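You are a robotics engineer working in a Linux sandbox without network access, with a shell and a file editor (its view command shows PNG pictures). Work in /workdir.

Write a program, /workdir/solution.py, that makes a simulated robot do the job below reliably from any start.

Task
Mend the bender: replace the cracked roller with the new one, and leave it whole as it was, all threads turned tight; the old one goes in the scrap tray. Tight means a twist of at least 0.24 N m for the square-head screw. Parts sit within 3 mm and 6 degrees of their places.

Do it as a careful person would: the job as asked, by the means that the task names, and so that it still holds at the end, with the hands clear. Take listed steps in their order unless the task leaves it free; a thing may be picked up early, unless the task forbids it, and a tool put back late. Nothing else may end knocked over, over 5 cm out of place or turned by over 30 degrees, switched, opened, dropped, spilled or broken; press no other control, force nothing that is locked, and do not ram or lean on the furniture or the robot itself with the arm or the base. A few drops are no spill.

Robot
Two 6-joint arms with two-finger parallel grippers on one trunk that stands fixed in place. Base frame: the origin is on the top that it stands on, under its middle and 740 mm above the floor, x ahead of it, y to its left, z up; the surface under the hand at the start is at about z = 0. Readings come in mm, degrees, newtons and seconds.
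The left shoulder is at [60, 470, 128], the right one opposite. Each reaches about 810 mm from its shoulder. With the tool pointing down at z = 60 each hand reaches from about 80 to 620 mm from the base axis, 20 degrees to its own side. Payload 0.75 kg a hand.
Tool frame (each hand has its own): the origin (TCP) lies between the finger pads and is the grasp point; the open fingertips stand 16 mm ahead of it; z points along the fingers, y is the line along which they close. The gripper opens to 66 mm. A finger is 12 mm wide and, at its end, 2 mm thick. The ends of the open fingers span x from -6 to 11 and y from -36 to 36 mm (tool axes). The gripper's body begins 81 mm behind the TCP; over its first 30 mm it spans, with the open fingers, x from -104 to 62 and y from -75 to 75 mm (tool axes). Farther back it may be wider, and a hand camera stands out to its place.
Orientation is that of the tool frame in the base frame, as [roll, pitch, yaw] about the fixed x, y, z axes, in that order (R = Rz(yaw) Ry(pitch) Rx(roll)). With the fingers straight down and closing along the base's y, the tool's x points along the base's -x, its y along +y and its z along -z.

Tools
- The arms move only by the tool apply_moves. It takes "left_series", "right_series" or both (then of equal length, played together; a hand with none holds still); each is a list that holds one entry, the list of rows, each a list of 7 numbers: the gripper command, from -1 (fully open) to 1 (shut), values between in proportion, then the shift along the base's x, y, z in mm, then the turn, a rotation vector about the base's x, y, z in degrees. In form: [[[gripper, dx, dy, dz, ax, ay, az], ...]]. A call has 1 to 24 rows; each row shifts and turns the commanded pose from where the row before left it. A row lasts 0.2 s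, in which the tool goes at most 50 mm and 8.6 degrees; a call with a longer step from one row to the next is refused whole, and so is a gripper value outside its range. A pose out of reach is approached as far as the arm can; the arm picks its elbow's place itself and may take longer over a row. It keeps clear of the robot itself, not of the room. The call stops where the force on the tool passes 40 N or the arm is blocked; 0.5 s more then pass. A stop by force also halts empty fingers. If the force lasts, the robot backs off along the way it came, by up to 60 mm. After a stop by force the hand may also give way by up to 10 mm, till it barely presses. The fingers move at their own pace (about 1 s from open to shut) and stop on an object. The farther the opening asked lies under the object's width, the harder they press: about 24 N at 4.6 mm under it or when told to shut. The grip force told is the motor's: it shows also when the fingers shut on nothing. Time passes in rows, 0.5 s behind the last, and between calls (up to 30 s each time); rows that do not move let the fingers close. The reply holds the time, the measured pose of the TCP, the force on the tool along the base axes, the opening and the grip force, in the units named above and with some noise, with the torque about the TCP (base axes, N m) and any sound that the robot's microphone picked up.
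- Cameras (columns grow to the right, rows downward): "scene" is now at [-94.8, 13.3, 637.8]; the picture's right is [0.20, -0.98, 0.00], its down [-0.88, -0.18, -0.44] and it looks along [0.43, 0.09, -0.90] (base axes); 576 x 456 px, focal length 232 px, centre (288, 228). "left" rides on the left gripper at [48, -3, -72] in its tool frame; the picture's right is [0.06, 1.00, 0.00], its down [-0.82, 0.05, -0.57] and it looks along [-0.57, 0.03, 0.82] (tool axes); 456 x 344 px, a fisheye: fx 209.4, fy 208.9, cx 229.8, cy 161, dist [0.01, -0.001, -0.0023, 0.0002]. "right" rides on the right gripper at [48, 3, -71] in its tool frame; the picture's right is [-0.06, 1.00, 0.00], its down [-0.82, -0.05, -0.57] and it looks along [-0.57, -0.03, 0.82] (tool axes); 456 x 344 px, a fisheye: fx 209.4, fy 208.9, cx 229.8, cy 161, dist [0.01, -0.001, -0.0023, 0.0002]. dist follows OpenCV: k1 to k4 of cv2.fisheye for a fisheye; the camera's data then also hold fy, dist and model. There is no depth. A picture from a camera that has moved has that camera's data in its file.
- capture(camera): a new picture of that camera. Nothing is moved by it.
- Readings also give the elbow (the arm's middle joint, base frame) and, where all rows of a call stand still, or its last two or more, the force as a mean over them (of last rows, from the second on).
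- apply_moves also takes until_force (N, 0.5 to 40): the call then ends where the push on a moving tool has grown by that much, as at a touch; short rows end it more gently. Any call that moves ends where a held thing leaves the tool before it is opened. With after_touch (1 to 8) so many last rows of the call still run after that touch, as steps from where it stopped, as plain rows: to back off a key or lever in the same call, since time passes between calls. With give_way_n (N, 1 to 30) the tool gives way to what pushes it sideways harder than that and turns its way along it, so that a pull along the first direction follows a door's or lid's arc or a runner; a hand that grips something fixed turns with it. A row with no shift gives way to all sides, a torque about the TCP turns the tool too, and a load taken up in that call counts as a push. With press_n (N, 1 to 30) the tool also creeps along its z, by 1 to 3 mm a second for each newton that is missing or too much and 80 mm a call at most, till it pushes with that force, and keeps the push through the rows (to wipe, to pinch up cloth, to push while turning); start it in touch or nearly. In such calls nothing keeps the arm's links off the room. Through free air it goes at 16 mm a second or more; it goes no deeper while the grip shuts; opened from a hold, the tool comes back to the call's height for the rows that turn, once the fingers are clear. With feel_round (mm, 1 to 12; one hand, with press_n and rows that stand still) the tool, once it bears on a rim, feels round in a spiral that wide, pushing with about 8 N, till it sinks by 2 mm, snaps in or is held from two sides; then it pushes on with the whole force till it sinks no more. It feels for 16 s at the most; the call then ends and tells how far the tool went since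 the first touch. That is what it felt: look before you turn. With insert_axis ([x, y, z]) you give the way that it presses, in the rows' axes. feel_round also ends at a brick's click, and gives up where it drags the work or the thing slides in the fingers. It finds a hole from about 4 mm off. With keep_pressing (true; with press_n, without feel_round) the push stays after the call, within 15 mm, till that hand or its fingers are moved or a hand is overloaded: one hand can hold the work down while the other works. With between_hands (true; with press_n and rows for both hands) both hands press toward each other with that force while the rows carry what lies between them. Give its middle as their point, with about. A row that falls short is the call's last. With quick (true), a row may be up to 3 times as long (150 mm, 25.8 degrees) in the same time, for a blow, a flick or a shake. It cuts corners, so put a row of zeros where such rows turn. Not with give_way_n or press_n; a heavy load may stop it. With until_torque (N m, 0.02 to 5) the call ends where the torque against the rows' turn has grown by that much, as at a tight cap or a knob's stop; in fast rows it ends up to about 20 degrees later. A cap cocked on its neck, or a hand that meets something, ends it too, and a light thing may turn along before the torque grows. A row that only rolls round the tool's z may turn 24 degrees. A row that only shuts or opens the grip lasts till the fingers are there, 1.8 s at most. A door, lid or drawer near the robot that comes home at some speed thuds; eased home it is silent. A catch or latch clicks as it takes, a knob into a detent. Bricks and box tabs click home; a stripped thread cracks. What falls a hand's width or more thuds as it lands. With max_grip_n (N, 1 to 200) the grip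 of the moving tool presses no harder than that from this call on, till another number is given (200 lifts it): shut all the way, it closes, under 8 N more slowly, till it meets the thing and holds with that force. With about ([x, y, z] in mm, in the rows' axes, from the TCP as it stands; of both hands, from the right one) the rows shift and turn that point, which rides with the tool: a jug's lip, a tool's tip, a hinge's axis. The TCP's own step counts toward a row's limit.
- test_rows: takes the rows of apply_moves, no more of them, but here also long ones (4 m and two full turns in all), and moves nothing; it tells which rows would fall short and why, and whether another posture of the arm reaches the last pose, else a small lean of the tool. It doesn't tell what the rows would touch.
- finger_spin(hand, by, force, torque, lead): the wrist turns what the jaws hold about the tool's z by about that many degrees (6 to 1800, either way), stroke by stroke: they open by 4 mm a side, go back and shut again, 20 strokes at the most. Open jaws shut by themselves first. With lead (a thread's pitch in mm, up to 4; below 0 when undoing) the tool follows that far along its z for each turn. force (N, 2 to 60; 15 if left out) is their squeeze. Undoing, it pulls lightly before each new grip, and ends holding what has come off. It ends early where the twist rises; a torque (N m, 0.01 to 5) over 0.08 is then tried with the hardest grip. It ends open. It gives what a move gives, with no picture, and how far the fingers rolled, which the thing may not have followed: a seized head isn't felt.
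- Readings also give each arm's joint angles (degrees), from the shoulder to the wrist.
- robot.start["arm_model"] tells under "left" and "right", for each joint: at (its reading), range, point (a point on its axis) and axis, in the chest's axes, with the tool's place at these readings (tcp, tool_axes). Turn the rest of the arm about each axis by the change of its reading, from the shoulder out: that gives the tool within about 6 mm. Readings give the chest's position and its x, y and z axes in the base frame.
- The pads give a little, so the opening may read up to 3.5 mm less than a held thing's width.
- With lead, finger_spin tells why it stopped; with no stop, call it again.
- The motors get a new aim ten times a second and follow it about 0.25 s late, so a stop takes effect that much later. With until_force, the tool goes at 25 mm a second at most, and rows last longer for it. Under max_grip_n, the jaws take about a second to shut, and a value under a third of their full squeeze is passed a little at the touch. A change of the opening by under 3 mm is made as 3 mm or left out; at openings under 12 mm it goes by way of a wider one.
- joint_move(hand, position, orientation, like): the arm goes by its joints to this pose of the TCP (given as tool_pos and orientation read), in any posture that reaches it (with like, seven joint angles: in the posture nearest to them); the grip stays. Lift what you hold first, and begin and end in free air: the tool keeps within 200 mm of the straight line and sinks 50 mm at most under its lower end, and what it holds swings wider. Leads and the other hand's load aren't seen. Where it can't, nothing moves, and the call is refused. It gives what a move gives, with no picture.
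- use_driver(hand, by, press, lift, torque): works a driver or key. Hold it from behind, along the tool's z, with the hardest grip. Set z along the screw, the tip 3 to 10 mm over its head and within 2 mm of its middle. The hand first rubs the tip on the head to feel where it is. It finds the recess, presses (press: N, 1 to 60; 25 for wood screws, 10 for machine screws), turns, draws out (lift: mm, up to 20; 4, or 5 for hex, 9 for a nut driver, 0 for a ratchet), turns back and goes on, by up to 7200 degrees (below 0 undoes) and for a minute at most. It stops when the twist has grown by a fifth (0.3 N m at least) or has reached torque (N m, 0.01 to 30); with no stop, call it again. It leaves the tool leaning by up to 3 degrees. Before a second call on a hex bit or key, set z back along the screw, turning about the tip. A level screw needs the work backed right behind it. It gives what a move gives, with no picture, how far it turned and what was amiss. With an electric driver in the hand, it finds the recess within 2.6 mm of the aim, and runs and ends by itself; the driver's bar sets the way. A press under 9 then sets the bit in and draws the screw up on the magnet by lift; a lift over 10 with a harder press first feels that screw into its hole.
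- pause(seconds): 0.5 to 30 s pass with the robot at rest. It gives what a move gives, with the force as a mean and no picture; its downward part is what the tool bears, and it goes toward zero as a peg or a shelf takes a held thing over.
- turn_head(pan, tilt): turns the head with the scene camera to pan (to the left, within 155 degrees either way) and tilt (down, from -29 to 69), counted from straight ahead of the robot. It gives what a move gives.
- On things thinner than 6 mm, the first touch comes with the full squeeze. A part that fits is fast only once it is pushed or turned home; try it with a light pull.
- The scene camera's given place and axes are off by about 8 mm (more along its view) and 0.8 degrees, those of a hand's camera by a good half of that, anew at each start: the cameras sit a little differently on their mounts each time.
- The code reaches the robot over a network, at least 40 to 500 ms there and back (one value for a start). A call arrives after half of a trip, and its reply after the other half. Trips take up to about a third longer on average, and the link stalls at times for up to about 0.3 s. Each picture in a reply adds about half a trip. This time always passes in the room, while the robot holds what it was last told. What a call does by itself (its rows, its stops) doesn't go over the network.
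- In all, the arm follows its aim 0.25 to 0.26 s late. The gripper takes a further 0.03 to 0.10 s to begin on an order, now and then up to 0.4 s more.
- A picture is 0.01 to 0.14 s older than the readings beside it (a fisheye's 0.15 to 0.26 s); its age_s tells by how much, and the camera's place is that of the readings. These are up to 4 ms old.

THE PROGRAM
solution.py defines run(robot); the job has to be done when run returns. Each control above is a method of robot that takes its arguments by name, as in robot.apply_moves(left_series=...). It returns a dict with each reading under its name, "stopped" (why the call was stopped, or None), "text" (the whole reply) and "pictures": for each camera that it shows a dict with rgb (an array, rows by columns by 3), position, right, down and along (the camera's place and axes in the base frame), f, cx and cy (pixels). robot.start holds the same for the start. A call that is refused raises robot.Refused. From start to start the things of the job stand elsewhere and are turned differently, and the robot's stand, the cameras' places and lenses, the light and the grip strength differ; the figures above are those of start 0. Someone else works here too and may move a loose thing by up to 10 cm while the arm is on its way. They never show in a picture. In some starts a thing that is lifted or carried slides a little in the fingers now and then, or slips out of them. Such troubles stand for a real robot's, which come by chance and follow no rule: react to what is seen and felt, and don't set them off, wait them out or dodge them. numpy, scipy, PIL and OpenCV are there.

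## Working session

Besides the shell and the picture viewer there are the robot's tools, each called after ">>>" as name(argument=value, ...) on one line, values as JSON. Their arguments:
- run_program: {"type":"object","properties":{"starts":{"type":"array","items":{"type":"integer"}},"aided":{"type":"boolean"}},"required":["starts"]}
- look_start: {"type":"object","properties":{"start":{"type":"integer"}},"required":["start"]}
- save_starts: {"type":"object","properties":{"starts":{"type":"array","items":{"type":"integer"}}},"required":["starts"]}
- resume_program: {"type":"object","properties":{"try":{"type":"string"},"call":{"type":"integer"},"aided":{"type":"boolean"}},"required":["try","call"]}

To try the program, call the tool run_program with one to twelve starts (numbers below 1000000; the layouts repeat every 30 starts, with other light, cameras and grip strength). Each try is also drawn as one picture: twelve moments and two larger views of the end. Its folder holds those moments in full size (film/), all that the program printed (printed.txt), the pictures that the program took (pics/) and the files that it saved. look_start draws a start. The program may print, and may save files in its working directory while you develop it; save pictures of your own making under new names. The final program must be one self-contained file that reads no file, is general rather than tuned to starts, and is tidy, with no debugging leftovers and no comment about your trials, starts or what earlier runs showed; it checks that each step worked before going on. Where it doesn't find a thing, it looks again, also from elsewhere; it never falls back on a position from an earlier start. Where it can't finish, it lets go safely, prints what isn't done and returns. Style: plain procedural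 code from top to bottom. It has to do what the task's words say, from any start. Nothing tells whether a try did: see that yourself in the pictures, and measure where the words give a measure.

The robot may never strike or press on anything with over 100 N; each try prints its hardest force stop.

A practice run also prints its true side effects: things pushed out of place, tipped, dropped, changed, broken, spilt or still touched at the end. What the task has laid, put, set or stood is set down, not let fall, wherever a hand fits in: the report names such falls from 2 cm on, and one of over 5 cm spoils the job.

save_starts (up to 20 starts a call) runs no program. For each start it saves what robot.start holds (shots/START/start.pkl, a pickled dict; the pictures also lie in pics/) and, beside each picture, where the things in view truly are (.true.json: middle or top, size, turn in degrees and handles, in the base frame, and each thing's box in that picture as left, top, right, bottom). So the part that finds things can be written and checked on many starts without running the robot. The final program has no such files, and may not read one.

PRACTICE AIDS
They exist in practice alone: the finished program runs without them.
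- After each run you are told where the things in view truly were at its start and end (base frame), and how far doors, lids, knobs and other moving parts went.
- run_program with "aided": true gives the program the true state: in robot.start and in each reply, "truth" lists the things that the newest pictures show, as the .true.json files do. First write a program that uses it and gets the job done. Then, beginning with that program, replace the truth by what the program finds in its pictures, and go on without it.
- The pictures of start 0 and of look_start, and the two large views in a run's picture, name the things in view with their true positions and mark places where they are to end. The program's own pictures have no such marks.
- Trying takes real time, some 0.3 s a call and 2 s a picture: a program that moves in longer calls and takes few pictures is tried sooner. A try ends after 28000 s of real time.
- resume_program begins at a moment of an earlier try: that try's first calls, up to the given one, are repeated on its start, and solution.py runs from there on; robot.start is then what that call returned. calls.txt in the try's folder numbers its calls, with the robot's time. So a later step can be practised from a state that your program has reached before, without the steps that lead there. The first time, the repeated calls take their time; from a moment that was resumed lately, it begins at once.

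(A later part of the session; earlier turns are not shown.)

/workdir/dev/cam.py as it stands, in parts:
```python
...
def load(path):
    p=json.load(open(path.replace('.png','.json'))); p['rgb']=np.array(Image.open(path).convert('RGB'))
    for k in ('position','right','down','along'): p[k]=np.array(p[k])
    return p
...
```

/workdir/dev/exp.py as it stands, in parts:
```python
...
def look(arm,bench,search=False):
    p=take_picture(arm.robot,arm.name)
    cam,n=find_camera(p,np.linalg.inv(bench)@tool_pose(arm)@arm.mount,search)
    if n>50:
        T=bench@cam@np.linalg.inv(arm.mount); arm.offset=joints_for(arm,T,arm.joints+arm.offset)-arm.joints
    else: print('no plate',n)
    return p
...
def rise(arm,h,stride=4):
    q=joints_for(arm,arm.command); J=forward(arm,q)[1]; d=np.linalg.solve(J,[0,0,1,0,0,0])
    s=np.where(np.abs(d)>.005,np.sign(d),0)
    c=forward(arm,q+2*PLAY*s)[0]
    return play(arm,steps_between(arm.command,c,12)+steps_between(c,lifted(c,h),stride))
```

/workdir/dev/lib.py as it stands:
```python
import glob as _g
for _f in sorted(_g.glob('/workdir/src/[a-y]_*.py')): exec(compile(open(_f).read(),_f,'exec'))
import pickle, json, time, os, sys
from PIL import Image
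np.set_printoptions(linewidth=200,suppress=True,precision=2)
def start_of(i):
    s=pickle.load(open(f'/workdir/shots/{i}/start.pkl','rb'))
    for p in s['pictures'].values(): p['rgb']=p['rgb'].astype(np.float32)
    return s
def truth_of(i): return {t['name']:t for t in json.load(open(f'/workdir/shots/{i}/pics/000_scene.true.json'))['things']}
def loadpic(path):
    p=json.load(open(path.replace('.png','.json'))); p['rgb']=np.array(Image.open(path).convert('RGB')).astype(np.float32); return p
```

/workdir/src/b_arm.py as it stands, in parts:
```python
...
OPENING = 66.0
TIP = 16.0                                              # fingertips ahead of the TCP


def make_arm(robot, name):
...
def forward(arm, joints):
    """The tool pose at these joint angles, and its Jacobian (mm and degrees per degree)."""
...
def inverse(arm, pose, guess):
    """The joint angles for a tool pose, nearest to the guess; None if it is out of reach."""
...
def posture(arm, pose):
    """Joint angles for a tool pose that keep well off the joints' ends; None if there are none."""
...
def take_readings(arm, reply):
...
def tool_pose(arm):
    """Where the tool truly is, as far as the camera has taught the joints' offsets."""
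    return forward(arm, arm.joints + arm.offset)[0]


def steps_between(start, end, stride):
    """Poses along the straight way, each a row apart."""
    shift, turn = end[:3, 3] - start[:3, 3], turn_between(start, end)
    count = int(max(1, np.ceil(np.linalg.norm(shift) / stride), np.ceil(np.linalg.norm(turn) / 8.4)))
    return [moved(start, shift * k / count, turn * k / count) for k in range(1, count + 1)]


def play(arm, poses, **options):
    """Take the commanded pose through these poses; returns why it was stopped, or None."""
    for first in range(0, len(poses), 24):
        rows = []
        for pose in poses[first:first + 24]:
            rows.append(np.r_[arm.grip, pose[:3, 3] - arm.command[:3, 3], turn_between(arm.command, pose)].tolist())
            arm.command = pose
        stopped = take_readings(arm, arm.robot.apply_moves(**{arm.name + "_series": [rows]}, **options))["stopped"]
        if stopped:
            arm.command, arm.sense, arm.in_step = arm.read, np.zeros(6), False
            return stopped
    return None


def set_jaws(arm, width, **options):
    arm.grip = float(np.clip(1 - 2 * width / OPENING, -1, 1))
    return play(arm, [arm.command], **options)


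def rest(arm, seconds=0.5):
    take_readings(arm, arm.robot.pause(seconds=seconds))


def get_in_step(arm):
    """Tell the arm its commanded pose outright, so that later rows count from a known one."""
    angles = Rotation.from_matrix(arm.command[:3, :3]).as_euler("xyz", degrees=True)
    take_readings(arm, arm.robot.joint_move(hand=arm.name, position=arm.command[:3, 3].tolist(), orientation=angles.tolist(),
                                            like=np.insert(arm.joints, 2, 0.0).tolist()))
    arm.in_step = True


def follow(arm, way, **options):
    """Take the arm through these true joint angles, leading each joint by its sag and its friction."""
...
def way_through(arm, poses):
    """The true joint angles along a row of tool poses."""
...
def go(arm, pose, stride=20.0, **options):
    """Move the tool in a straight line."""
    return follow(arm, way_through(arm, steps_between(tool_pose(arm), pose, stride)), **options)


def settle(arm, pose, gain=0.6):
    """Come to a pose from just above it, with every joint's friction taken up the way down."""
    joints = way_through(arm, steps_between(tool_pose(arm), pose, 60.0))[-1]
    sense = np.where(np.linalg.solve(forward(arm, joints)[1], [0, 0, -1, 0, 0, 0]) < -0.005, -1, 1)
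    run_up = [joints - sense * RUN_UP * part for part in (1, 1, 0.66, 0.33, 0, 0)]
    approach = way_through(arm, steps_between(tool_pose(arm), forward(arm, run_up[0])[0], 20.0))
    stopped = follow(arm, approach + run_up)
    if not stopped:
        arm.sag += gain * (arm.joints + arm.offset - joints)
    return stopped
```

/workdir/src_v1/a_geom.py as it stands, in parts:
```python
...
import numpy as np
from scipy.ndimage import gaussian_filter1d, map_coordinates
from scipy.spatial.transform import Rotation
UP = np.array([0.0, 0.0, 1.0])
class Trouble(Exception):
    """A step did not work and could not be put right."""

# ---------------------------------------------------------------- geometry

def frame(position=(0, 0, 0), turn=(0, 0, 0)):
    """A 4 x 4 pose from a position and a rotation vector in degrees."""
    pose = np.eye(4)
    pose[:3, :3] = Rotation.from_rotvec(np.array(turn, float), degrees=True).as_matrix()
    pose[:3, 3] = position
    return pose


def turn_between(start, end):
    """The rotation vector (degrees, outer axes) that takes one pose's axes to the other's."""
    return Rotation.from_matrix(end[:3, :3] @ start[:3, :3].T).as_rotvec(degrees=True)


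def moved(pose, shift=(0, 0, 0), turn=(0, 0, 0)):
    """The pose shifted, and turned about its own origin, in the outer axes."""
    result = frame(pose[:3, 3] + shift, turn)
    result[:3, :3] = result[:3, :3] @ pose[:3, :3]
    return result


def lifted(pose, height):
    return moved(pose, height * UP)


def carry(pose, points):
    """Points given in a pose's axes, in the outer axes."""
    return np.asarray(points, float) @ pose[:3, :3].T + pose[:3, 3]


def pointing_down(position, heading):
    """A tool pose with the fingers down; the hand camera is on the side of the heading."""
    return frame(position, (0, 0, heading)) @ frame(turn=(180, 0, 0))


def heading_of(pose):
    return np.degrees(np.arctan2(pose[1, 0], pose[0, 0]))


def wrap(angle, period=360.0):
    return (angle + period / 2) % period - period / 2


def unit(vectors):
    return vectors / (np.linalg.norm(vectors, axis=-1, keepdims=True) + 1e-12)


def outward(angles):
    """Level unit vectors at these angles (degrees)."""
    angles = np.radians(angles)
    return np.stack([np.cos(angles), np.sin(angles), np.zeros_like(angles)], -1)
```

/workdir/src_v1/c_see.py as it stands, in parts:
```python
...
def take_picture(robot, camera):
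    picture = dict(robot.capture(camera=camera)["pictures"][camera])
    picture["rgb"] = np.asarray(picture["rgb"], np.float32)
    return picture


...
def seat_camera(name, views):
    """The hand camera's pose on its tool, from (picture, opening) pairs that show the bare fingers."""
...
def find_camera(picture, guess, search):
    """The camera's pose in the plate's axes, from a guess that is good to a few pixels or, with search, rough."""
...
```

>>> run_program(starts=[12], aided=true)

```text
start 12: the program ran to its end; ended at 129 s after 75 calls; force stops 0; side effects: none; picture: runs/019_start12/film.png
truly, at the start (base frame, mm): new roller middle [39.0, -188.0, 11.0], turned 19.0 degrees; bending lever middle [255.0, -100.0, 32.0], turned -90.0 degrees; cover disc middle [255.0, -5.0, 51.0], turned -90.0 degrees; square-head screw middle [255.0, -5.0, 55.0], turned -90.0 degrees; cracked roller middle [255.0, -5.0, 23.0], turned -90.0 degrees; bender scrap top [224.0, 222.0, 4.0], turned -109.0 degrees; box key middle [371.0, -332.0, 63.0], turned -57.0 degrees; scrap tray middle [224.0, 222.0, 18.0], turned -109.0 degrees; key stand middle [371.0, -332.0, 14.0], turned -57.0 degrees; leaflet middle [599.0, 23.0, 133.0], turned -94.0 degrees
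truly, at the end (base frame, mm): new roller middle [39.0, -188.0, 11.0], turned 19.0 degrees; bending lever middle [255.0, -100.0, 32.0], turned -90.0 degrees; cover disc middle [255.0, -5.0, 51.0], turned -90.0 degrees; square-head screw middle [255.0, -5.0, 55.0], turned -90.0 degrees; cracked roller middle [255.0, -5.0, 23.0], turned -90.0 degrees; bender scrap top [224.0, 222.0, 4.0], turned -109.0 degrees; scrap tray middle [224.0, 222.0, 18.0], turned -109.0 degrees; box key middle [371.0, -332.0, 63.0], turned -57.0 degrees; key stand middle [371.0, -332.0, 14.0], turned -57.0 degrees; leaflet middle [599.0, 23.0, 133.0], turned -94.0 degrees
ok 0.5 0
ok 2 0
refused 5 0 row 1 steps farther than a row can; nothing moved
refused 20 0 row 1 steps farther than a row can; nothing moved
ok 0 0.3
ok 0 1
ok 0 3
refused 0 6 row 1 steps farther than a row can; nothing moved
sync 0.8999999999999995 [ 0.3 -0.9 -2.8] [0.2 0.2 0.2]
sync 0.8999999999999986 [ 0.5  0.6 -0.9] [-0.   0.1  0. ]
432 87 [ 0.8 -1.9 -2.3] [ 0.9 -0.6 -1.9] [-1.3 -0.2 -2.1] [-0.2 -0.5  0.4] [-1.6  0.6  0.1] [-0.9  0.9 -3.4] [ 0.1   0.26  0.02 -0.04 -0.17  0.13]
392 172 [-0.3  1.9  3.7] [-1.3  0.3  0.5] [ 0.2 -0.6 -1.3] [1.6 0.6 0.9] [-0.8  0.  -0.3] [-1.8  0.5 -0.1] [ 0.07  0.32 -0.07 -0.12 -0.04  0.1 ]
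439 238 [-1.3  2.2 -0.8] [-0.3  1.1  2. ] [-0.9 -1.4 -0.1] [-1.1  1.   0.3] [-0.  -0.3  0.1] [ 0.1 -0.6 -1.2] [ 0.03  0.03  0.12  0.18  0.04 -0.05]
395 187 [2.3 0.5 3.8] [ 0.8 -0.8 -0. ] [-0.6 -0.4  0.1] [ 1.2  0.3 -2.4] [ 0.7  0.5 -0.5] [-2.4  1.1  1.2] [ 0.03  0.28  0.05  0.03 -0.06  0.18]
356 110 [-1.1  1.1  2.8] [-0.9  1.5  1. ] [ 0.5  0.8 -1.5] [ 0.2  0.4 -1.7] [-0.5 -1.2  1.1] [-1.6  0.3  1.6] [-0.06  0.11  0.5  -0.04 -0.3   0.12]
480 106 [-3.3  0.5  0.8] [-2.  -1.8 -0. ] [-0.7 -1.2  1.4] [-0.2 -1.   1.3] [-0.7  0.   0.6] [-1.7  1.  -4.1] [ 0.26  0.1   0.22 -0.02 -0.26  0.18]
522 117 [ 1.   3.5 -1.3] [ 1.   2.4 -1.8] [-1.   1.1  0.5] [ 0.6 -0.3 -1.2] [ 0.1 -0.8  2.1] [-0.2 -0.9  3.2] [ 0.13 -0.01  0.7  -0.01 -0.27  0.3 ]
362 121 [ 0.3 -1.9  5.5] [ 0.6 -1.7  0.1] [ 1.3 -0.9  1.1] [-0.7 -1.2  2.1] [-1.7 -0.8 -0.5] [0.2 1.9 1.3] [ 0.14  0.1   0.17 -0.03 -0.2   0.25]
454 150 [-2.7  2.1 -2.5] [0.3 1.1 0.2] [-0.3  0.1 -0.2] [-1.5 -0.1  0.6] [-1.3 -0.7  0.1] [ 1.6  1.1 -2. ] [ 0.23 -0.01  0.27 -0.09 -0.08  0.49]
337 140 [2.3 0.2 2.4] [ 1.5 -0.1 -2.2] [ 0.8 -0.6 -1.1] [-2.2  0.9  2.2] [0.6 0.4 0.4] [0.5 2.2 1.4] [ 0.25  0.12  0.24 -0.16 -0.02  0.5 ]
```

```bash
cd /workdir && head -11 runs/019_start12/printed.txt
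```

```text
ok 0.5 0
ok 2 0
refused 5 0 row 1 steps farther than a row can; nothing moved
refused 20 0 row 1 steps farther than a row can; nothing moved
ok 0 0.3
ok 0 1
ok 0 3
refused 0 6 row 1 steps farther than a row can; nothing moved
sync 0.8999999999999995 [ 0.3 -0.9 -2.8] [0.2 0.2 0.2]
sync 0.8999999999999986 [ 0.5  0.6 -0.9] [-0.   0.1  0. ]
432 87 [ 0.8 -1.9 -2.3] [ 0.9 -0.6 -1.9] [-1.3 -0.2 -2.1] [-0.2 -0.5  0.4] [-1.6  0.6  0.1] [-0.9  0.9 -3.4] [ 0.1   0.26  0.02 -0.04 -0.17  0.13]
```

```bash
cd /workdir && python - <<'EOF'
s=open('src/b_arm.py').read()
s=s.replace('''    shift, turn = end[:3, 3] - start[:3, 3], turn_between(start, end)
    count = int(max(1, np.ceil(np.linalg.norm(shift) / stride), np.ceil(np.linalg.norm(turn) / 8.4)))
''','''    shift, turn = end[:3, 3] - start[:3, 3], turn_between(start, end)
    count = int(max(1, np.ceil(np.linalg.norm(shift) / stride), np.ceil(np.linalg.norm(turn) / 8.0)))
''')
a=s.index('def play(');b=s.index('def rest(')
s=s[:a]+'''def play(arm, poses, then_grip=None, **options):
    """Take the commanded pose through these poses; returns why it was stopped, or None."""
    steps = [(arm.grip, pose) for pose in poses] + ([] if then_grip is None else [(then_grip, poses[-1])])
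    for first in range(0, len(steps), 24):
        rows = []
        for arm.grip, pose in steps[first:first + 24]:
            rows.append(np.r_[arm.grip, pose[:3, 3] - arm.command[:3, 3], turn_between(arm.command, pose)].tolist())
            arm.command = pose
        stopped = take_readings(arm, arm.robot.apply_moves(**{arm.name + "_series": [rows]}, **options))["stopped"]
        if stopped:
            arm.command, arm.sense, arm.in_step = arm.read, np.zeros(6), False
            return stopped
    return None


'''+s[b:]
s=s.replace('''def settle(arm, pose, gain=0.6):''','''def set_jaws(arm, width):
    """Ease the joints where they stand, then open or shut the jaws."""
    arm.sense = np.zeros(6)
    return follow(arm, [arm.joints + arm.offset], then_grip=float(np.clip(1 - 2 * width / OPENING, -1, 1)))


def roll(arm, angle, rise=0.0, pace=20.0, **options):
    """Turn the tool about its own axis, anticlockwise as seen from behind, and draw it back by rise."""
    count = int(np.ceil(abs(angle) / pace))
    return play(arm, [arm.command @ frame((0, 0, -rise * k / count), (0, 0, -angle * k / count))
                      for k in range(1, count + 1)], **options)


def settle(arm, pose, gain=0.5):''')
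s+='''

def settle_within(arm, pose, tolerance, tries=6):
    """Settle again and again till the tool stands that near to the pose, seen from above."""
    for _ in range(tries):
        settle(arm, pose)
        if level_gap(tool_pose(arm), pose) < tolerance:
            return True
    return False


def sweep(arm, start, end, places):
    """Poses at these places that turn from the start's axes to the end's, the way the wrist can."""
    first, last = inverse(arm, start, arm.joints + arm.offset), posture(arm, end)
    if first is None or last is None:
        raise Trouble(f"the {arm.name} hand does not reach {end[:3, 3].round()}")
    poses = np.array([forward(arm, first + (last - first) * part)[0] for part in np.linspace(0, 1, len(places))])
    poses[:, :3, 3] = places
    return poses


def overhead(arm, pose):
    """A pose above all the things on the table, as nearly over this one as the arm reaches."""
    pose = lifted(pose, max(0.0, CRUISE - pose[2, 3]))
    inward = unit((arm.points[1] - pose[:3, 3]) * (1, 1, 0))
    for back in range(0, 120, 10):
        if inverse(arm, moved(pose, (back - 12) * inward), arm.joints) is not None:
            return moved(pose, back * inward)
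    return pose


def travel(arm, pose):
    """Take the empty hand to a pose: up, across and down."""
    start, end = overhead(arm, tool_pose(arm)), overhead(arm, pose)
    stopped = go(arm, start, 25.0) if tool_pose(arm)[2, 3] < CRUISE - 10 else None
    if not arm.in_step:
        get_in_step(arm)
    turn = np.abs(sweep_turn(arm, start, end))
    count = 2 + int(max(level_gap(start, end) / 35, turn / 7.5))
    across = list(sweep(arm, start, end, np.linspace(start[:3, 3], end[:3, 3], count)))
    if stopped or follow(arm, way_through(arm, across[1:] + steps_between(end, pose, 20.0))):
        raise Trouble(f"the {arm.name} hand met something on its way")


def sweep_turn(arm, start, end):
    """By how many degrees the hand's heading changes in a sweep."""
    headings = [heading_of(pose) for pose in sweep(arm, start, end, np.zeros((5, 3)))]
    return wrap(np.diff(headings)).sum()
'''
s=s.replace('''TIP = 16.0                                              # fingertips ahead of the TCP
''','''TIP = 16.0                                              # fingertips ahead of the TCP
CRUISE = 155.0                                          # height at which the empty hand clears everything
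''')
open('src/b_arm.py','w').write(s)
s=open('src/a_geom.py').read()
s=s.replace('''def wrap(''','''def level_gap(one, other):
    return np.linalg.norm((one - other)[:2, 3])


def tilt_of(pose):
    return np.degrees(np.arccos(min(1.0, abs(pose[2, 2]))))


def wrap(''')
s=s.replace('''

# ---------------------------------------------------------------- geometry''','''

class Slipped(Trouble):
    """A part is not, or no longer, in the jaws."""


# ---------------------------------------------------------------- geometry''')
open('src/a_geom.py','w').write(s)
EOF
cat > src/e_room.py <<'EOF'
# ---------------------------------------------------------------- room for the hands

def block(pose, half_x, half_y, radius, top):
    """Something that stands on the table: a rounded rectangle and its height."""
    return frame(pose[:3, 3] * (1, 1, 0), (0, 0, heading_of(pose))), np.array([half_x, half_y]), radius, top


def obstacles(shop, without=()):
    bench, lever = shop.bench, shop.lever
    things = {
        "pole": [block(frame(), 0, 0, 22, 900), block(frame(), 0, 0, 50, 25)],
        "plate": [block(bench @ frame((0, -50, 0)), 65, 130, 0, PLATE_TOP), block(bench @ frame((0, -120, 0)), 25, 7, 0, 34),
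                  block(bench @ frame((-46, 62, 0)), 8, 18, 0, 42)],
        "post": [block(bench, 0, 0, 10, POST_TOP)],
        "lever": [block(lever @ frame((0, -106, 0)), 0, 106, 11, 51), block(lever, 0, 0, 22, 56), block(lever, 0, 0, 12, 76)],
        "tray": [block(shop.tray, 75, 60, 0, 35)],
        "key": [] if shop.key is None else [block(shop.key, 0, 0, 40, 28), block(shop.key, 32, 0, 16, 118)]}
    things.update({age: [block(pose, 0, 0, 25, pose[2, 3] + 22)] for age, pose in shop.rollers.items()})
    return [part for name, parts in things.items() if name not in without for part in parts]


def hand_points(width):
    """Points on the outside of the fingers, the rail and both cameras, in the tool's axes."""
    fingers = [(x, side * (width / 2 + y), z) for side in (-1, 1)
               for xs, ys, z in (((-2, 8), (2,), TIP), ((-13, 14), (4, 16), -15), ((-25, 20), (8, 30), -45))
               for x in xs for y in ys]
    rail = [(x, y, -81) for x in (-28, 28) for y in range(-75, 76, 25)]
    cameras = [(x, y, -81) for x in (-104, -78, -52) for y in (-25, 0, 25)] + [(62, 0, -60), (48, -14, -60), (48, 14, -60)]
    return np.array(fingers + rail + cameras, float)


def gaps_to(points, thing):
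    pose, half, radius, _ = thing
    return np.linalg.norm(np.maximum(np.abs(carry(np.linalg.inv(pose), points)[..., :2]) - half, 0), axis=-1) - radius


def elbow_room(points, things):
    """The least sideways gap between these points and the things that reach up to them."""
    return min(np.where(points[:, 2] < thing[3] + 5, gaps_to(points, thing), 99).min() for thing in things)


def best_pose(shop, arms, poses, width, things):
    """Of these tool poses the one with the most room, and the arm for it; None if there is no room."""
    options = []
    for arm in arms:
        for pose in poses:
            joints = posture(arm, pose)
            if joints is not None and posture(arm, lifted(pose, 110 - pose[2, 3])) is not None:
                points = carry(pose, hand_points(width))
                room = elbow_room(points, things)
                far_out = max(0.0, points[:, 0].max() - 420)
                if room > 2:
                    options.append((min(room, 25) - 0.02 * abs(joints[5]) - 0.1 * far_out + 0.1 * min(joints[2], 60), arm, pose))
    return max(options, key=lambda option: option[0])[1:] if options else None


def rises_needed(poses, points, things):
    """How far each tool pose has to be raised for these points to pass over the things."""
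    placed = np.einsum("nij,mj->nmi", poses[:, :3, :3], points) + poses[:, None, :3, 3]
    rises = np.zeros(len(poses))
    for thing in things:
        rises = np.maximum(rises, np.where(gaps_to(placed, thing) < 20, thing[3] + 13 - placed[..., 2], 0).max(1))
    return np.maximum(rises, PLATE_TOP + 8 - placed[..., 2].min(1))


def low_way(arm, end, points, things):
    """Tool poses to just over the end, round the tall things and close over the low ones."""
    start = tool_pose(arm)
    count = 4 + int(max(level_gap(start, end) / 16, abs(sweep_turn(arm, start, end)) / 6))
    poses = sweep(arm, start, end, np.zeros((count, 3)))
    first, last = start[:3, 3].copy(), end[:3, 3].copy()
    first[2] = last[2] = min(first[2], last[2])
    parts, options = np.linspace(0, 1, count)[:, None], []
    for bow in [(x, y, 0) for x in range(-160, 161, 40) for y in range(-160, 161, 40)]:
        poses[:, :3, 3] = first + (last - first) * parts + np.sin(np.pi * parts) * bow
        rises = maximum_filter1d(rises_needed(poses, points, things), 3)
        rises = (rises - 14.0 * np.abs(np.arange(count) - np.arange(count)[:, None])).max(1)
        places = poses[:, :3, 3] + rises[:, None] * UP
        lengths = np.linalg.norm(np.diff(places, axis=0), axis=1)
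        reach = np.linalg.norm((places - arm.points[1])[:, :2], axis=1) + 0.4 * np.maximum(places[:, 2] - 110, 0)
        strays = (reach > max(565, reach[0], reach[-1])) | (reach < 190) | (places[:, 0] > max(400, first[0], last[0]))
        options.append((lengths @ (1 + rises[1:] / 25) + 1e4 * strays.sum(), places))
    poses[:, :3, 3] = min(options, key=lambda option: option[0])[1]
    return list(poses)
EOF
sed -i 's/from scipy.ndimage import gaussian_filter1d, map_coordinates/from scipy.ndimage import gaussian_filter1d, map_coordinates, maximum_filter1d/' src/a_geom.py
cat > src/g_job.py <<'EOF'
# ---------------------------------------------------------------- handling

POST_TOP = 47.0
PARKED = {"left": pointing_down((230, 400, 230), 180), "right": pointing_down((230, -400, 230), 180)}


def park(arm):
    if level_gap(tool_pose(arm), PARKED[arm.name]) > 20:
        travel(arm, PARKED[arm.name])


def use(shop, arm):
    """Send the other arm out of the way."""
    for other in shop.arms:
        if other is not arm:
            park(other)
    return arm


def nearest_arm(shop, pose):
    return min(shop.arms, key=lambda arm: np.linalg.norm((arm.points[1] - pose[:3, 3])[:2]))


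def check_grip(arm, width, stopped=None):
    if abs(arm.width - width) > 3.5:
        raise Slipped(f"the {arm.name} jaws stand at {arm.width} mm instead of {width} mm")
    if stopped:
        raise Trouble(f"the {arm.name} hand was stopped: {stopped}")


def held_pose(arm):
    return tool_pose(arm) @ arm.held


def put(arm, pose, stride=5.0):
    """Take the held part in a straight line to this pose."""
    return go(arm, pose @ np.linalg.inv(arm.held), stride)


def let_go(arm, width, height=30.0):
    set_jaws(arm, width)
    arm.held = None
    go(arm, lifted(tool_pose(arm), height), 8.0)


# ---------------------------------------------------------------- the screw

PITCH = 1.25
HEAD_WIDTH = 10.8           # what the jaws read on the square head's flats
TIGHT_GRIP = 76.0           # the TCP's height on the head of the tight screw
LOOSE_GRIP = 81.5           # and on the head of the loose one


def screw_grip(shop, heading, height, aside=0.0):
    return shop.bench @ pointing_down((0, 0, height), heading) @ frame((-aside, 0, 0))


def stroke_ends(shop, arm):
    """The least and the greatest heading over the screw that the wrist allows, a multiple of 90 degrees apart."""
    wrist = posture(arm, screw_grip(shop, 180 - heading_of(shop.bench), 100))[5]
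    way = np.sign(forward(arm, arm.joints)[1][5, 5])
    headings = [h for h in range(-360, 721, 90) if abs(wrist + way * (h - 180 + heading_of(shop.bench))) < 166]
    return headings[0], headings[-1]


def come_down_on_screw(shop, arm, heading, height, aside, tolerance):
    pose = screw_grip(shop, heading, height, aside)
    hover = lifted(pose, 97 - height)
    set_jaws(arm, 30)
    for _ in range(4):
        settle(arm, hover)
        look(shop, arm)
        if level_gap(tool_pose(arm), hover) > tolerance:
            settle_within(arm, hover, tolerance)
        go(arm, pose, 5.0)
        if level_gap(tool_pose(arm), pose) < tolerance + 0.4 and abs(tool_pose(arm)[2, 3] - pose[2, 3]) < 2.0:
            return
        go(arm, hover, 8.0)
    go(arm, pose, 5.0)


def comes_up(arm):
    """Pull lightly at the screw: whether it comes."""
    start = tool_pose(arm)
    for pull in (4.0, 8.0):
        go(arm, lifted(start, pull), 4.0)
        if tool_pose(arm)[2, 3] > start[2, 3] + 2.5:
            return True
    return False


def undo_screw(shop):
    arm = use(shop, nearest_arm(shop, shop.bench))
    first, last = stroke_ends(shop, arm)
    travel(arm, screw_grip(shop, first, 130))
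    look(shop, arm, search=True)
    come_down_on_screw(shop, arm, first, TIGHT_GRIP, 0.5, 1.2)
    turned = 0.0
    while turned < 12 * 360:
        set_jaws(arm, 0)
        roll(arm, last - first, PITCH * (last - first) / 360)
        turned += last - first
        height = min(LOOSE_GRIP, TIGHT_GRIP + PITCH * turned / 360)
        note('undo', turned, arm)
        if turned > 4 * 360 and comes_up(arm):
            roll(arm, -1, -2.0)
            go(arm, screw_grip(shop, last, height - 2), 3.0)
            let_go(arm, 30, 20)
            return
        set_jaws(arm, 32)
        roll(arm, first - last)
        go(arm, screw_grip(shop, first, height), 4.0)
    raise Trouble("the screw does not come out")


# ---------------------------------------------------------------- the lever

BAR_WIDTH = 21.7
LEVER_GRIP = pointing_down((0, -75, 51), 270) @ frame((-2, 0, 0))       # in the lever's axes
ASIDE = frame((70, -14, -0.5), (0, 0, -29))                             # on its rest and its pin, clear of the post


def take_lever(shop, arm):
    grip = shop.lever @ LEVER_GRIP
    set_jaws(arm, 48)
    settle_within(arm, lifted(grip, 22), 2.0)
    go(arm, grip, 6.0)
    check_grip(arm, BAR_WIDTH, set_jaws(arm, 0))
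    arm.held = np.linalg.inv(tool_pose(arm)) @ shop.lever
    see_held_lever(shop, arm)


def raise_lever(shop, arm):
    """Lift the lever level till its eye is above the post."""
    start = held_pose(arm)
    for extra in (0, 5, 10):
        check_grip(arm, BAR_WIDTH, put(arm, frame((*start[:2, 3], 20 + extra), (0, 0, heading_of(start)))))
        see_held_lever(shop, arm)
        if held_pose(arm)[2, 3] > 17:
            return
    raise Trouble("the lever does not come off the post")


def move_lever(shop, goal, on_post):
    for _ in range(6):
        arm = use(shop, nearest_arm(shop, shop.lever @ LEVER_GRIP))
        find_lever(shop, arm)
        slack = (1.8, 1.5) if on_post else (12, 10)
        if (level_gap(shop.lever, goal) < slack[0] and abs(wrap(heading_of(shop.lever) - heading_of(goal))) < slack[1]
                and shop.lever[2, 3] < 4):
            return
        try:
            take_lever(shop, arm)
            raise_lever(shop, arm)
            check_grip(arm, BAR_WIDTH, put(arm, lifted(goal, 21), 10.0))
            if on_post:
                lower_over_post(shop, arm, goal, 13, BAR_WIDTH, see_held_lever)
            else:
                check_grip(arm, BAR_WIDTH, put(arm, lifted(goal, -3)))
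        except Slipped as slip:
            print("The lever slipped:", slip)
        shop.lever = shop.lever if arm.held is None else held_pose(arm)
        let_go(arm, 48)
    raise Trouble("the lever is not where it should be")


NUDGES = [(0, 0, 0), (0, 0, 0), *(2.0 * outward(np.arange(0.0, 360, 60))), *(4.0 * outward(np.arange(15.0, 360, 45)))]


def lower_over_post(shop, arm, seat, depth, width, see_held):
    """Line the held part's bore up with the post and take it down to its seat, which is so deep under the post's top."""
    for nudge in NUDGES:
        target = moved(seat, nudge)
        hover = lifted(target, depth + 4.5)
        for _ in range(5):
            check_grip(arm, width, settle(arm, hover @ np.linalg.inv(arm.held)))
            see_held(shop, arm)
            note('hover', (held_pose(arm) - hover)[:3, 3], turn_between(hover, held_pose(arm)))
            if level_gap(held_pose(arm), hover) < 1.0 and np.linalg.norm(turn_between(hover, held_pose(arm))) < 1.5:
                break
        check_grip(arm, width, put(arm, lifted(target, depth - 8), 4.0))
        see_held(shop, arm)
        note('mouth', (held_pose(arm) - seat)[:3, 3], arm)
        if held_pose(arm)[2, 3] < seat[2, 3] + depth - 3:
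            for push in (3, 8):
                check_grip(arm, width, put(arm, lifted(target, -push)))
                note('seat', (held_pose(arm) - seat)[:3, 3], arm)
                if held_pose(arm)[2, 3] < seat[2, 3] + 2:
                    return
            return
        check_grip(arm, width, put(arm, lifted(hover, 2)))
    raise Trouble("the part does not go over the post")


# ---------------------------------------------------------------- the rollers

ROLLER_WIDTH = 49.8
ROLLER_POINTS = np.vstack([25 * outward(np.arange(0.0, 360, 45)), np.zeros(3)])


def roller_grips(pose):
    return [pointing_down(pose[:3, 3] + 23 * UP, heading) @ frame((-2, 0, 0)) for heading in range(0, 360, 15)]


def take_roller(shop, arm, age, grip):
    set_jaws(arm, OPENING)
    settle_within(arm, lifted(grip, 26), 2.0)
    go(arm, grip, 6.0)
    check_grip(arm, ROLLER_WIDTH, set_jaws(arm, 0))
    arm.held = np.linalg.inv(tool_pose(arm)) @ shop.rollers[age]
    see_held_roller(shop, arm)


def carry_roller(shop, arm, age, end):
    """Lift the roller and carry it to just over this tool pose."""
    points = np.vstack([hand_points(ROLLER_WIDTH), carry(arm.held, ROLLER_POINTS)])
    way = low_way(arm, end, points, obstacles(shop, without=[age]))
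    for extra in (0, 6):
        check_grip(arm, ROLLER_WIDTH, go(arm, lifted(way[0], extra), 6.0))
        if tool_pose(arm)[2, 3] > way[0][2, 3] - 6:
            break
    try:
        check_grip(arm, ROLLER_WIDTH, follow(arm, way_through(arm, way[1:])))
    finally:
        shop.rollers[age] = frame(held_pose(arm)[:3, 3] * (1, 1, 0))


def set_roller_down(shop, arm, age, place):
    """Lower the roller till it stands."""
    see_held_roller(shop, arm)
    place = frame(place[:3, 3], (0, 0, heading_of(held_pose(arm))))
    check_grip(arm, ROLLER_WIDTH, put(arm, lifted(place, 10)))
    for depth in range(3, 20, 5):
        before = tool_pose(arm)[2, 3]
        check_grip(arm, ROLLER_WIDTH, put(arm, lifted(place, -depth), 4.0))
        if depth > 3 and tool_pose(arm)[2, 3] > before - 1.0:
            break
    shop.rollers[age] = place
    let_go(arm, 62, 40)


def hand_over_place(shop, age, giver, taker, goal):
    """A free place on the table that both arms reach, near the way to the goal."""
    things, here = obstacles(shop, without=[age]), shop.rollers[age]
    places = [frame((x, y, 0)) for x in range(110, 400, 20) for y in range(-80, 81, 20)]
    for place in sorted(places, key=lambda p: level_gap(p, here) + level_gap(p, goal) + abs(p[1, 3])):
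        if elbow_room(carry(place, ROLLER_POINTS), things) > 22:
            choice = best_pose(shop, [giver], roller_grips(place), OPENING, things)
            if choice and best_pose(shop, [taker], roller_grips(place), OPENING, things):
                return place, choice[1]
    raise Trouble("there is no place to hand the roller over")


def move_roller(shop, age, goal_now, is_there, finish):
    for _ in range(8):
        arm, grip = find_roller(shop, age)
        if is_there(shop.rollers[age]):
            return
        goal = goal_now()
        things = obstacles(shop, without=[age, "post"])
        try:
            take_roller(shop, arm, age, grip)
            choice = best_pose(shop, [arm], roller_grips(goal), OPENING, things if age == "new" else [things[0]])
            if choice:
                carry_roller(shop, arm, age, choice[1])
                finish(arm)
            else:
                taker = next(other for other in shop.arms if other is not arm)
                place, end = hand_over_place(shop, age, arm, taker, goal)
                carry_roller(shop, arm, age, end)
                set_roller_down(shop, arm, age, place)
        except Slipped as slip:
            print(f"The {age} roller slipped:", slip)
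            let_go(arm, OPENING)
    raise Trouble(f"the {age} roller is not where it should be")
EOF
```

```text
(no output)
```

```bash
cd /workdir && python - <<'EOF'
s=open('src/e_room.py').read()
s=s.replace('''"tray": [block(shop.tray, 75, 60, 0, 35)],''','''"tray": [block(shop.tray @ frame((x, y, 0)), 73 * (x == 0), 58 * (y == 0), 3, 35)
                 for x, y in ((73, 0), (-73, 0), (0, 58), (0, -58))],''')
open('src/e_room.py','w').write(s)
s=open('src/g_job.py').read()
s=s.replace('things if age == "new" else [things[0]])','things)')
s+='''

def scrap_old_roller(shop):
    def in_tray(pose):
        return (np.abs((np.linalg.inv(shop.tray) @ pose)[:2, 3]) < (60, 45)).all()

    def tray_floor():
        find_tray(shop)
        return lifted(shop.tray, 4)

    move_roller(shop, "old", tray_floor, in_tray, lambda arm: set_roller_down(shop, arm, "old", lifted(shop.tray, 4)))


def fit_new_roller(shop):
    seat = lifted(shop.bench, PLATE_TOP)

    def slide_on(arm):
        see_held_roller(shop, arm, search=True)
        lower_over_post(shop, arm, frame(seat[:3, 3], (0, 0, heading_of(held_pose(arm)))), 35, ROLLER_WIDTH, see_held_roller)
        shop.rollers["new"] = seat
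        let_go(arm, 62, 45)

    move_roller(shop, "new", lambda: seat, lambda pose: level_gap(pose, seat) < 3 and pose[2, 3] < PLATE_TOP + 3, slide_on)


def grip_flats(shop, arm, heading, height, aside, tolerance):
    """Shut the jaws on the square head, turning them till they lie on its flats."""
    come_down_on_screw(shop, arm, heading, height, aside, tolerance)
    set_jaws(arm, 0)
    note('flats', arm)
    if arm.width > HEAD_WIDTH + 1.5:
        set_jaws(arm, 26)
        roll(arm, -25)
        set_jaws(arm, 0)
        roll(arm, 25)
    check_grip(arm, HEAD_WIDTH)


def start_thread(shop, arm, first, last):
    for nudge in NUDGES:
        for heading in (first - 90, first):
            grip_flats(shop, arm, heading, LOOSE_GRIP + 1, 0.5, 0.7)
            if heading != first:
                let_go(arm, 30, 16)
        go(arm, lifted(tool_pose(arm), -4), 2.0)
        note('pressed', arm)
        roll(arm, last - first, -1.0, 12.0)
        note('started', arm)
        if not comes_up(arm):
            return
        go(arm, screw_grip(shop, last, LOOSE_GRIP - 1), 3.0)
        let_go(arm, 30, 16)
        roll(arm, first - 90 - last)
    raise Trouble("the screw does not take its thread")


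def fit_screw(shop):
    arm = use(shop, nearest_arm(shop, shop.bench))
    last, first = stroke_ends(shop, arm)
    travel(arm, screw_grip(shop, first - 90, 130))
    look(shop, arm, search=True)
    start_thread(shop, arm, first, last)
    turned = first - last
    while turned < 12 * 360:
        set_jaws(arm, 32)
        roll(arm, first - last)
        go(arm, screw_grip(shop, first, max(TIGHT_GRIP + 1, LOOSE_GRIP - PITCH * turned / 360)), 4.0)
        set_jaws(arm, 0)
        stopped = roll(arm, last - first, -PITCH * (first - last) / 360, 12.0, until_torque=0.15)
        note('in', turned, arm, stopped)
        turned += first - last
        if stopped:
            break
    for _ in range(5):
        heading = heading_of(np.linalg.inv(shop.bench) @ tool_pose(arm))
        let_go(arm, 30, 22)
        get_in_step(arm)
        heading = (first + last) / 2 + wrap(heading - (first + last) / 2, 90)
        travel(arm, screw_grip(shop, heading, 100))
        grip_flats(shop, arm, heading, TIGHT_GRIP + 1, 1.5, 0.8)
        for _ in range(16):
            roll(arm, -5)
            note('tight', arm)
            if arm.torque[2] > 0.42 or arm.width > HEAD_WIDTH + 2:
                break
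        twist = arm.torque[2]
        roll(arm, 3)
        if twist > 0.38:
            let_go(arm, 30, 30)
            return
    raise Trouble("the screw does not come tight")


def run(robot):
    shop = SimpleNamespace(robot=robot, arms=[make_arm(robot, "left"), make_arm(robot, "right")], rollers={})
    survey(shop)
    undo_screw(shop)
    move_lever(shop, shop.bench @ ASIDE, on_post=False)
    scrap_old_roller(shop)
    fit_new_roller(shop)
    move_lever(shop, shop.bench, on_post=True)
    fit_screw(shop)
    for arm in shop.arms:
        park(arm)
'''
open('src/g_job.py','w').write(s)
EOF
cat > dev/aided.py <<'EOF'
# truth stand-ins for the finders, and logging
exec(open('/workdir/dev/lib.py').read())
exec(open('/workdir/dev/hooks.py').read())
def truth(name): return TRUTH.get(name)
def survey(shop):
    for arm in shop.arms:
        p=dict(shop.robot.start['pictures'][arm.name]); p['rgb']=p['rgb'].astype(np.float32); arm.mount=seat_camera(arm.name,[(p,arm.width)])
        park(arm)
    shop.robot.turn_head(pan=0,tilt=66); take_picture(shop.robot,'scene')
    shop.bench=frame(np.array(truth('cracked roller')['centre'])*[1,1,0]); shop.lever=shop.bench
    k=truth('box key'); shop.key=frame(np.array(k['centre'])*[1,1,0],(0,0,k['yaw']))
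    for age in ('old','new'): shop.rollers[age]=true_roller(age)
    find_tray(shop)
def true_roller(age):
    t=truth('cracked roller' if age=='old' else 'new roller'); return frame(np.array(t['centre'])-[0,0,11])
def true_lever():
    t=truth('bending lever'); return frame(t['centre'],(0,0,t['yaw']+90))@frame((0,95.25,-32))
def find_tray(shop):
    take_picture(shop.robot,'scene'); k=truth('scrap tray'); shop.tray=frame(np.array(k['centre'])*[1,1,0],(0,0,k['yaw']))
def look(shop,arm,search=False):
    rest(arm); p=take_picture(shop.robot,arm.name)
    cam,n=find_camera(p,np.linalg.inv(shop.bench)@tool_pose(arm)@arm.mount,search)
    if n>55: arm.offset=inverse(arm,shop.bench@cam@np.linalg.inv(arm.mount),arm.joints+arm.offset)-arm.joints; arm.taught=True
    else: print('no plate',n)
    META[-1].update(camera=tool_pose(arm)@arm.mount,tool=tool_pose(arm),n=n,bench=shop.bench,width=arm.width)
    return p
def find_lever(shop,arm):
    travel(arm,lifted(shop.lever@LEVER_GRIP,65)) if level_gap(tool_pose(arm),shop.lever@LEVER_GRIP)>30 else go(arm,lifted(shop.lever@LEVER_GRIP,65))
    look(shop,arm,True); shop.lever=true_lever(); note('lever',truth('bending lever'),truth('cover disc')['centre'],truth('square-head screw')['centre'])
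def see_held_lever(shop,arm):
    look(shop,arm); arm.held=np.linalg.inv(tool_pose(arm))@true_lever(); note('held lever',truth('bending lever'))
def see_held_roller(shop,arm,search=False):
    look(shop,arm,search); r=min((true_roller(a) for a in('old','new')),key=lambda r:level_gap(r,tool_pose(arm)))
    arm.held=np.linalg.inv(tool_pose(arm))@frame(r[:3,3],(0,0,heading_of(held_pose(arm))))
def find_roller(shop,age):
    take_picture(shop.robot,'scene'); shop.rollers[age]=true_roller(age)
    arm,grip=best_pose(shop,shop.arms,roller_grips(shop.rollers[age]),OPENING,obstacles(shop,without=[age,'post']))
    use(shop,arm)
    if not hasattr(arm,'taught'):
        travel(arm,shop.bench@pointing_down((0,-130,150),270)); look(shop,arm,True)
    for h in (110,60):
        (travel if h==110 else go)(arm,lifted(grip,h)); look(shop,arm)
    shop.rollers[age]=true_roller(age); note('roller',age,truth('cracked roller' if age=='old' else 'new roller'))
    return best_pose(shop,[arm],[pointing_down(shop.rollers[age][:3,3]+23*UP,heading_of(grip))@frame((-2,0,0))],OPENING,obstacles(shop,without=[age,'post']))
EOF
cat > dev/hooks.py <<'EOF'
# dev logging: wraps the robot, keeps truth and per-picture data
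import inspect
TRUTH={}; META=[]; CALLS=[0]; NOW=[0]
def note(*a):
    o=[]
    for x in a:
        if isinstance(x,SimpleNamespace):
            T=tool_pose(x); o.append(f"[{x.name} {T[:3,3].round(1)} z{(T[:2,2]*57.3).round(1)} h{heading_of(T):.0f} F{x.force.round(0)} M{x.torque[2]:.2f} w{x.width}]")
        elif isinstance(x,dict): o.append(f"{x.get('centre')} yaw {x.get('yaw')} tilt {x.get('tilt')}")
        elif isinstance(x,np.ndarray): o.append(str(x.round(1)))
        else: o.append(str(x))
    print(f'#{CALLS[0]} {NOW[0]:.0f}s',*o,file=LOG,flush=True)
LOG=open('log.txt','a')
class Spy:
    def __init__(s,r): s.r=r; s.start=r.start; s.Refused=r.Refused
    def __getattr__(s,n):
        f=getattr(s.r,n)
        def g(**k):
            out=f(**k); CALLS[0]+=1; NOW[0]=out.get('time_s',NOW[0])
            for t in out.get('truth',[]) or []: TRUTH[t['name']]=t
            if n=='capture':
                META.append(dict(call=CALLS[0],name=k['camera'],pic={a:(np.array(b,np.uint8) if a=='rgb' else b) for a,b in out['pictures'][k['camera']].items()},truth={t['name']:t for t in out.get('truth',[]) or []},stack=[x.function for x in inspect.stack()[1:8]]))
            if out.get('stopped'): note('STOP',n,out['stopped'])
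            for l in out.get('text','').split('\n'):
                if 'sound' in l.lower() or 'heard' in l.lower(): note('SOUND',l)
            return out
        return g
def dump():
    pickle.dump(META,open('meta.pkl','wb'))
def snapshot(shop,tag):
    d=dict(vars(shop)); d.pop('robot'); d['arms']=[{k:v for k,v in vars(a).items() if k!='robot'} for a in shop.arms]
    pickle.dump((d,CALLS[0],dict(TRUTH)),open(f'snap_{tag}.pkl','wb')); note('SNAP',tag)
def revive(robot,path):
    d,CALLS[0],t=pickle.load(open(path,'rb')); TRUTH.update(t)
    d['arms']=[SimpleNamespace(robot=robot,**a) for a in d['arms']]
    return SimpleNamespace(robot=robot,**d)
EOF
cat > solution.py <<'EOF'
exec(open('/workdir/dev/aided.py').read())
def run(robot):
    robot=Spy(robot)
    shop = SimpleNamespace(robot=robot, arms=[make_arm(robot, "left"), make_arm(robot, "right")], rollers={})
    try:
        survey(shop)
        for tag,f in (('undo',undo_screw),('aside',lambda s:move_lever(s, s.bench @ ASIDE, on_post=False)),('old',scrap_old_roller),('new',fit_new_roller),('lever',lambda s:move_lever(s, s.bench, on_post=True)),('screw',fit_screw)):
            snapshot(shop,tag); f(shop)
        for arm in shop.arms: park(arm)
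        take_picture(robot,'scene')
    finally: dump()
EOF
```

```text
(no output)
```

>>> run_program(starts=[0], aided=true)

```text
start 0: the program crashed; ended at 197 s after 104 calls; force stops 1, the hardest at 41 N; side effects: bender roller old is still touched; bender scrap is still touched; picture: runs/020_start0/film.png
truly, at the start (base frame, mm): new roller middle [196.0, -192.0, 11.0], turned 172.0 degrees; bending lever middle [305.0, -50.0, 32.0], turned -90.0 degrees; cover disc middle [305.0, 45.0, 51.0], turned -90.0 degrees; square-head screw middle [305.0, 45.0, 55.0], turned -90.0 degrees; cracked roller middle [305.0, 45.0, 23.0], turned -90.0 degrees; bender scrap top [226.0, 261.0, 4.0], turned -97.0 degrees; box key middle [345.0, -283.0, 63.0], turned -74.0 degrees; scrap tray middle [226.0, 261.0, 18.0], turned -97.0 degrees; key stand middle [345.0, -283.0, 14.0], turned -74.0 degrees; leaflet middle [609.0, -72.0, 133.0], turned -105.0 degrees
truly, at the end (base frame, mm): new roller middle [196.0, -192.0, 11.0], turned 172.0 degrees; bending lever middle [327.0, -52.0, 32.0], turned -119.0 degrees; cover disc middle [372.0, 31.0, 49.0], turned -118.0 degrees; square-head screw middle [372.0, 32.0, 53.0], turned 61.0 degrees; cracked roller middle [227.0, 261.0, 15.0], turned -105.0 degrees; scrap tray middle [226.0, 261.0, 18.0], turned -97.0 degrees; box key middle [345.0, -283.0, 63.0], turned -74.0 degrees; key stand middle [345.0, -283.0, 14.0], turned -74.0 degrees
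Traceback (most recent call last):
  File "solution.py", line 8, in run
    snapshot(shop,tag); f(shop)
                        ~^^^^^^
  File "/workdir/src/g_job.py", line 286, in scrap_old_roller
    move_roller(shop, "old", tray_floor, in_tray, lambda arm: set_roller_down(shop, arm, "old", lifted(shop.tray, 4)))
    ~~~~~~~~~~~^^^^^^^^^^^^^^^^^^^^^^^^^^^^^^^^^^^^^^^^^^^^^^^^^^^^^^^^^^^^^^^^^^^^^^^^^^^^^^^^^^^^^^^^^^^^^^^^^^^^^^^
  File "/workdir/src/g_job.py", line 266, in move_roller
    finish(arm)
    ~~~~~~^^^^^
  File "/workdir/src/g_job.py", line 286, in <lambda>
    move_roller(shop, "old", tray_floor, in_tray, lambda arm: set_roller_down(shop, arm, "old", lifted(shop.tray, 4)))
                                                              ~~~~~~~~~~~~~~~^^^^^^^^^^^^^^^^^^^^^^^^^^^^^^^^^^^^^^^^
  File "/workdir/src/g_job.py", line 235, in set_roller_down
    check_grip(arm, ROLLER_WIDTH, put(arm, lifted(place, -depth), 4.0))
    ~~~~~~~~~~^^^^^^^^^^^^^^^^^^^^^^^^^^^^^^^^^^^^^^^^^^^^^^^^^^^^^^^^^
  File "/workdir/src/g_job.py", line 28, in check_grip
    raise Trouble(f"the {arm.name} hand was stopped: {stopped}")
<run_path>.Trouble: the left hand was stopped: stopped in row 4 (left hand): the force on the tool passed its limit at 41 N (the readings are from after the stop); the commanded pose is now the measured one
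```

```bash
cd /workdir; cat runs/020_start0/log.txt
```

```text
#7 9s SNAP undo
#25 46s undo 270.0 [left [306.5  47.2  76.7] z[0.1 0.4] h-91 F[-1.  4.  3.] M-0.09 w11.0]
#30 58s undo 540.0 [left [306.4  45.4  78.3] z[0. 0.] h-91 F[-2. -1.  2.] M-0.03 w11.0]
#35 70s undo 810.0 [left [306.6  45.5  79.7] z[ 0.  -0.1] h-91 F[ 2. -5.  2.] M0.00 w11.0]
#40 82s undo 1080.0 [left [306.6  47.   81.3] z[-0.   0.4] h-91 F[-1.  3.  0.] M-0.03 w11.0]
#45 94s undo 1350.0 [left [306.5  46.   83.3] z[-0.1  0.3] h-91 F[-1.  1.  0.] M-0.01 w11.0]
#50 106s undo 1620.0 [left [306.1  46.4  84.3] z[-0.3  0.5] h-91 F[-1.  1.  0.] M0.00 w11.0]
#55 113s SNAP aside
#60 123s lever [305.0, -50.0, 32.0] yaw -90.0 tilt 0 [305.0, 44.0, 51.0] [305.0, 45.0, 60.0]
#66 133s held lever [304.0, -50.0, 32.0] yaw -90.0 tilt 0
#69 137s held lever [303.0, -51.0, 41.0] yaw -91.0 tilt 3
#72 141s held lever [304.0, -52.0, 52.0] yaw -90.0 tilt 4
#79 152s lever [327.0, -52.0, 32.0] yaw -119.0 tilt 1 [372.0, 31.0, 49.0] [372.0, 32.0, 53.0]
#79 152s SNAP old
#88 167s roller old [305.0, 45.0, 23.0] yaw -90.0 tilt 0
#104 197s STOP apply_moves stopped in row 4 (left hand): the force on the tool passed its limit at 41 N (the readings are from after the stop); the commanded pose is now the measured one
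```

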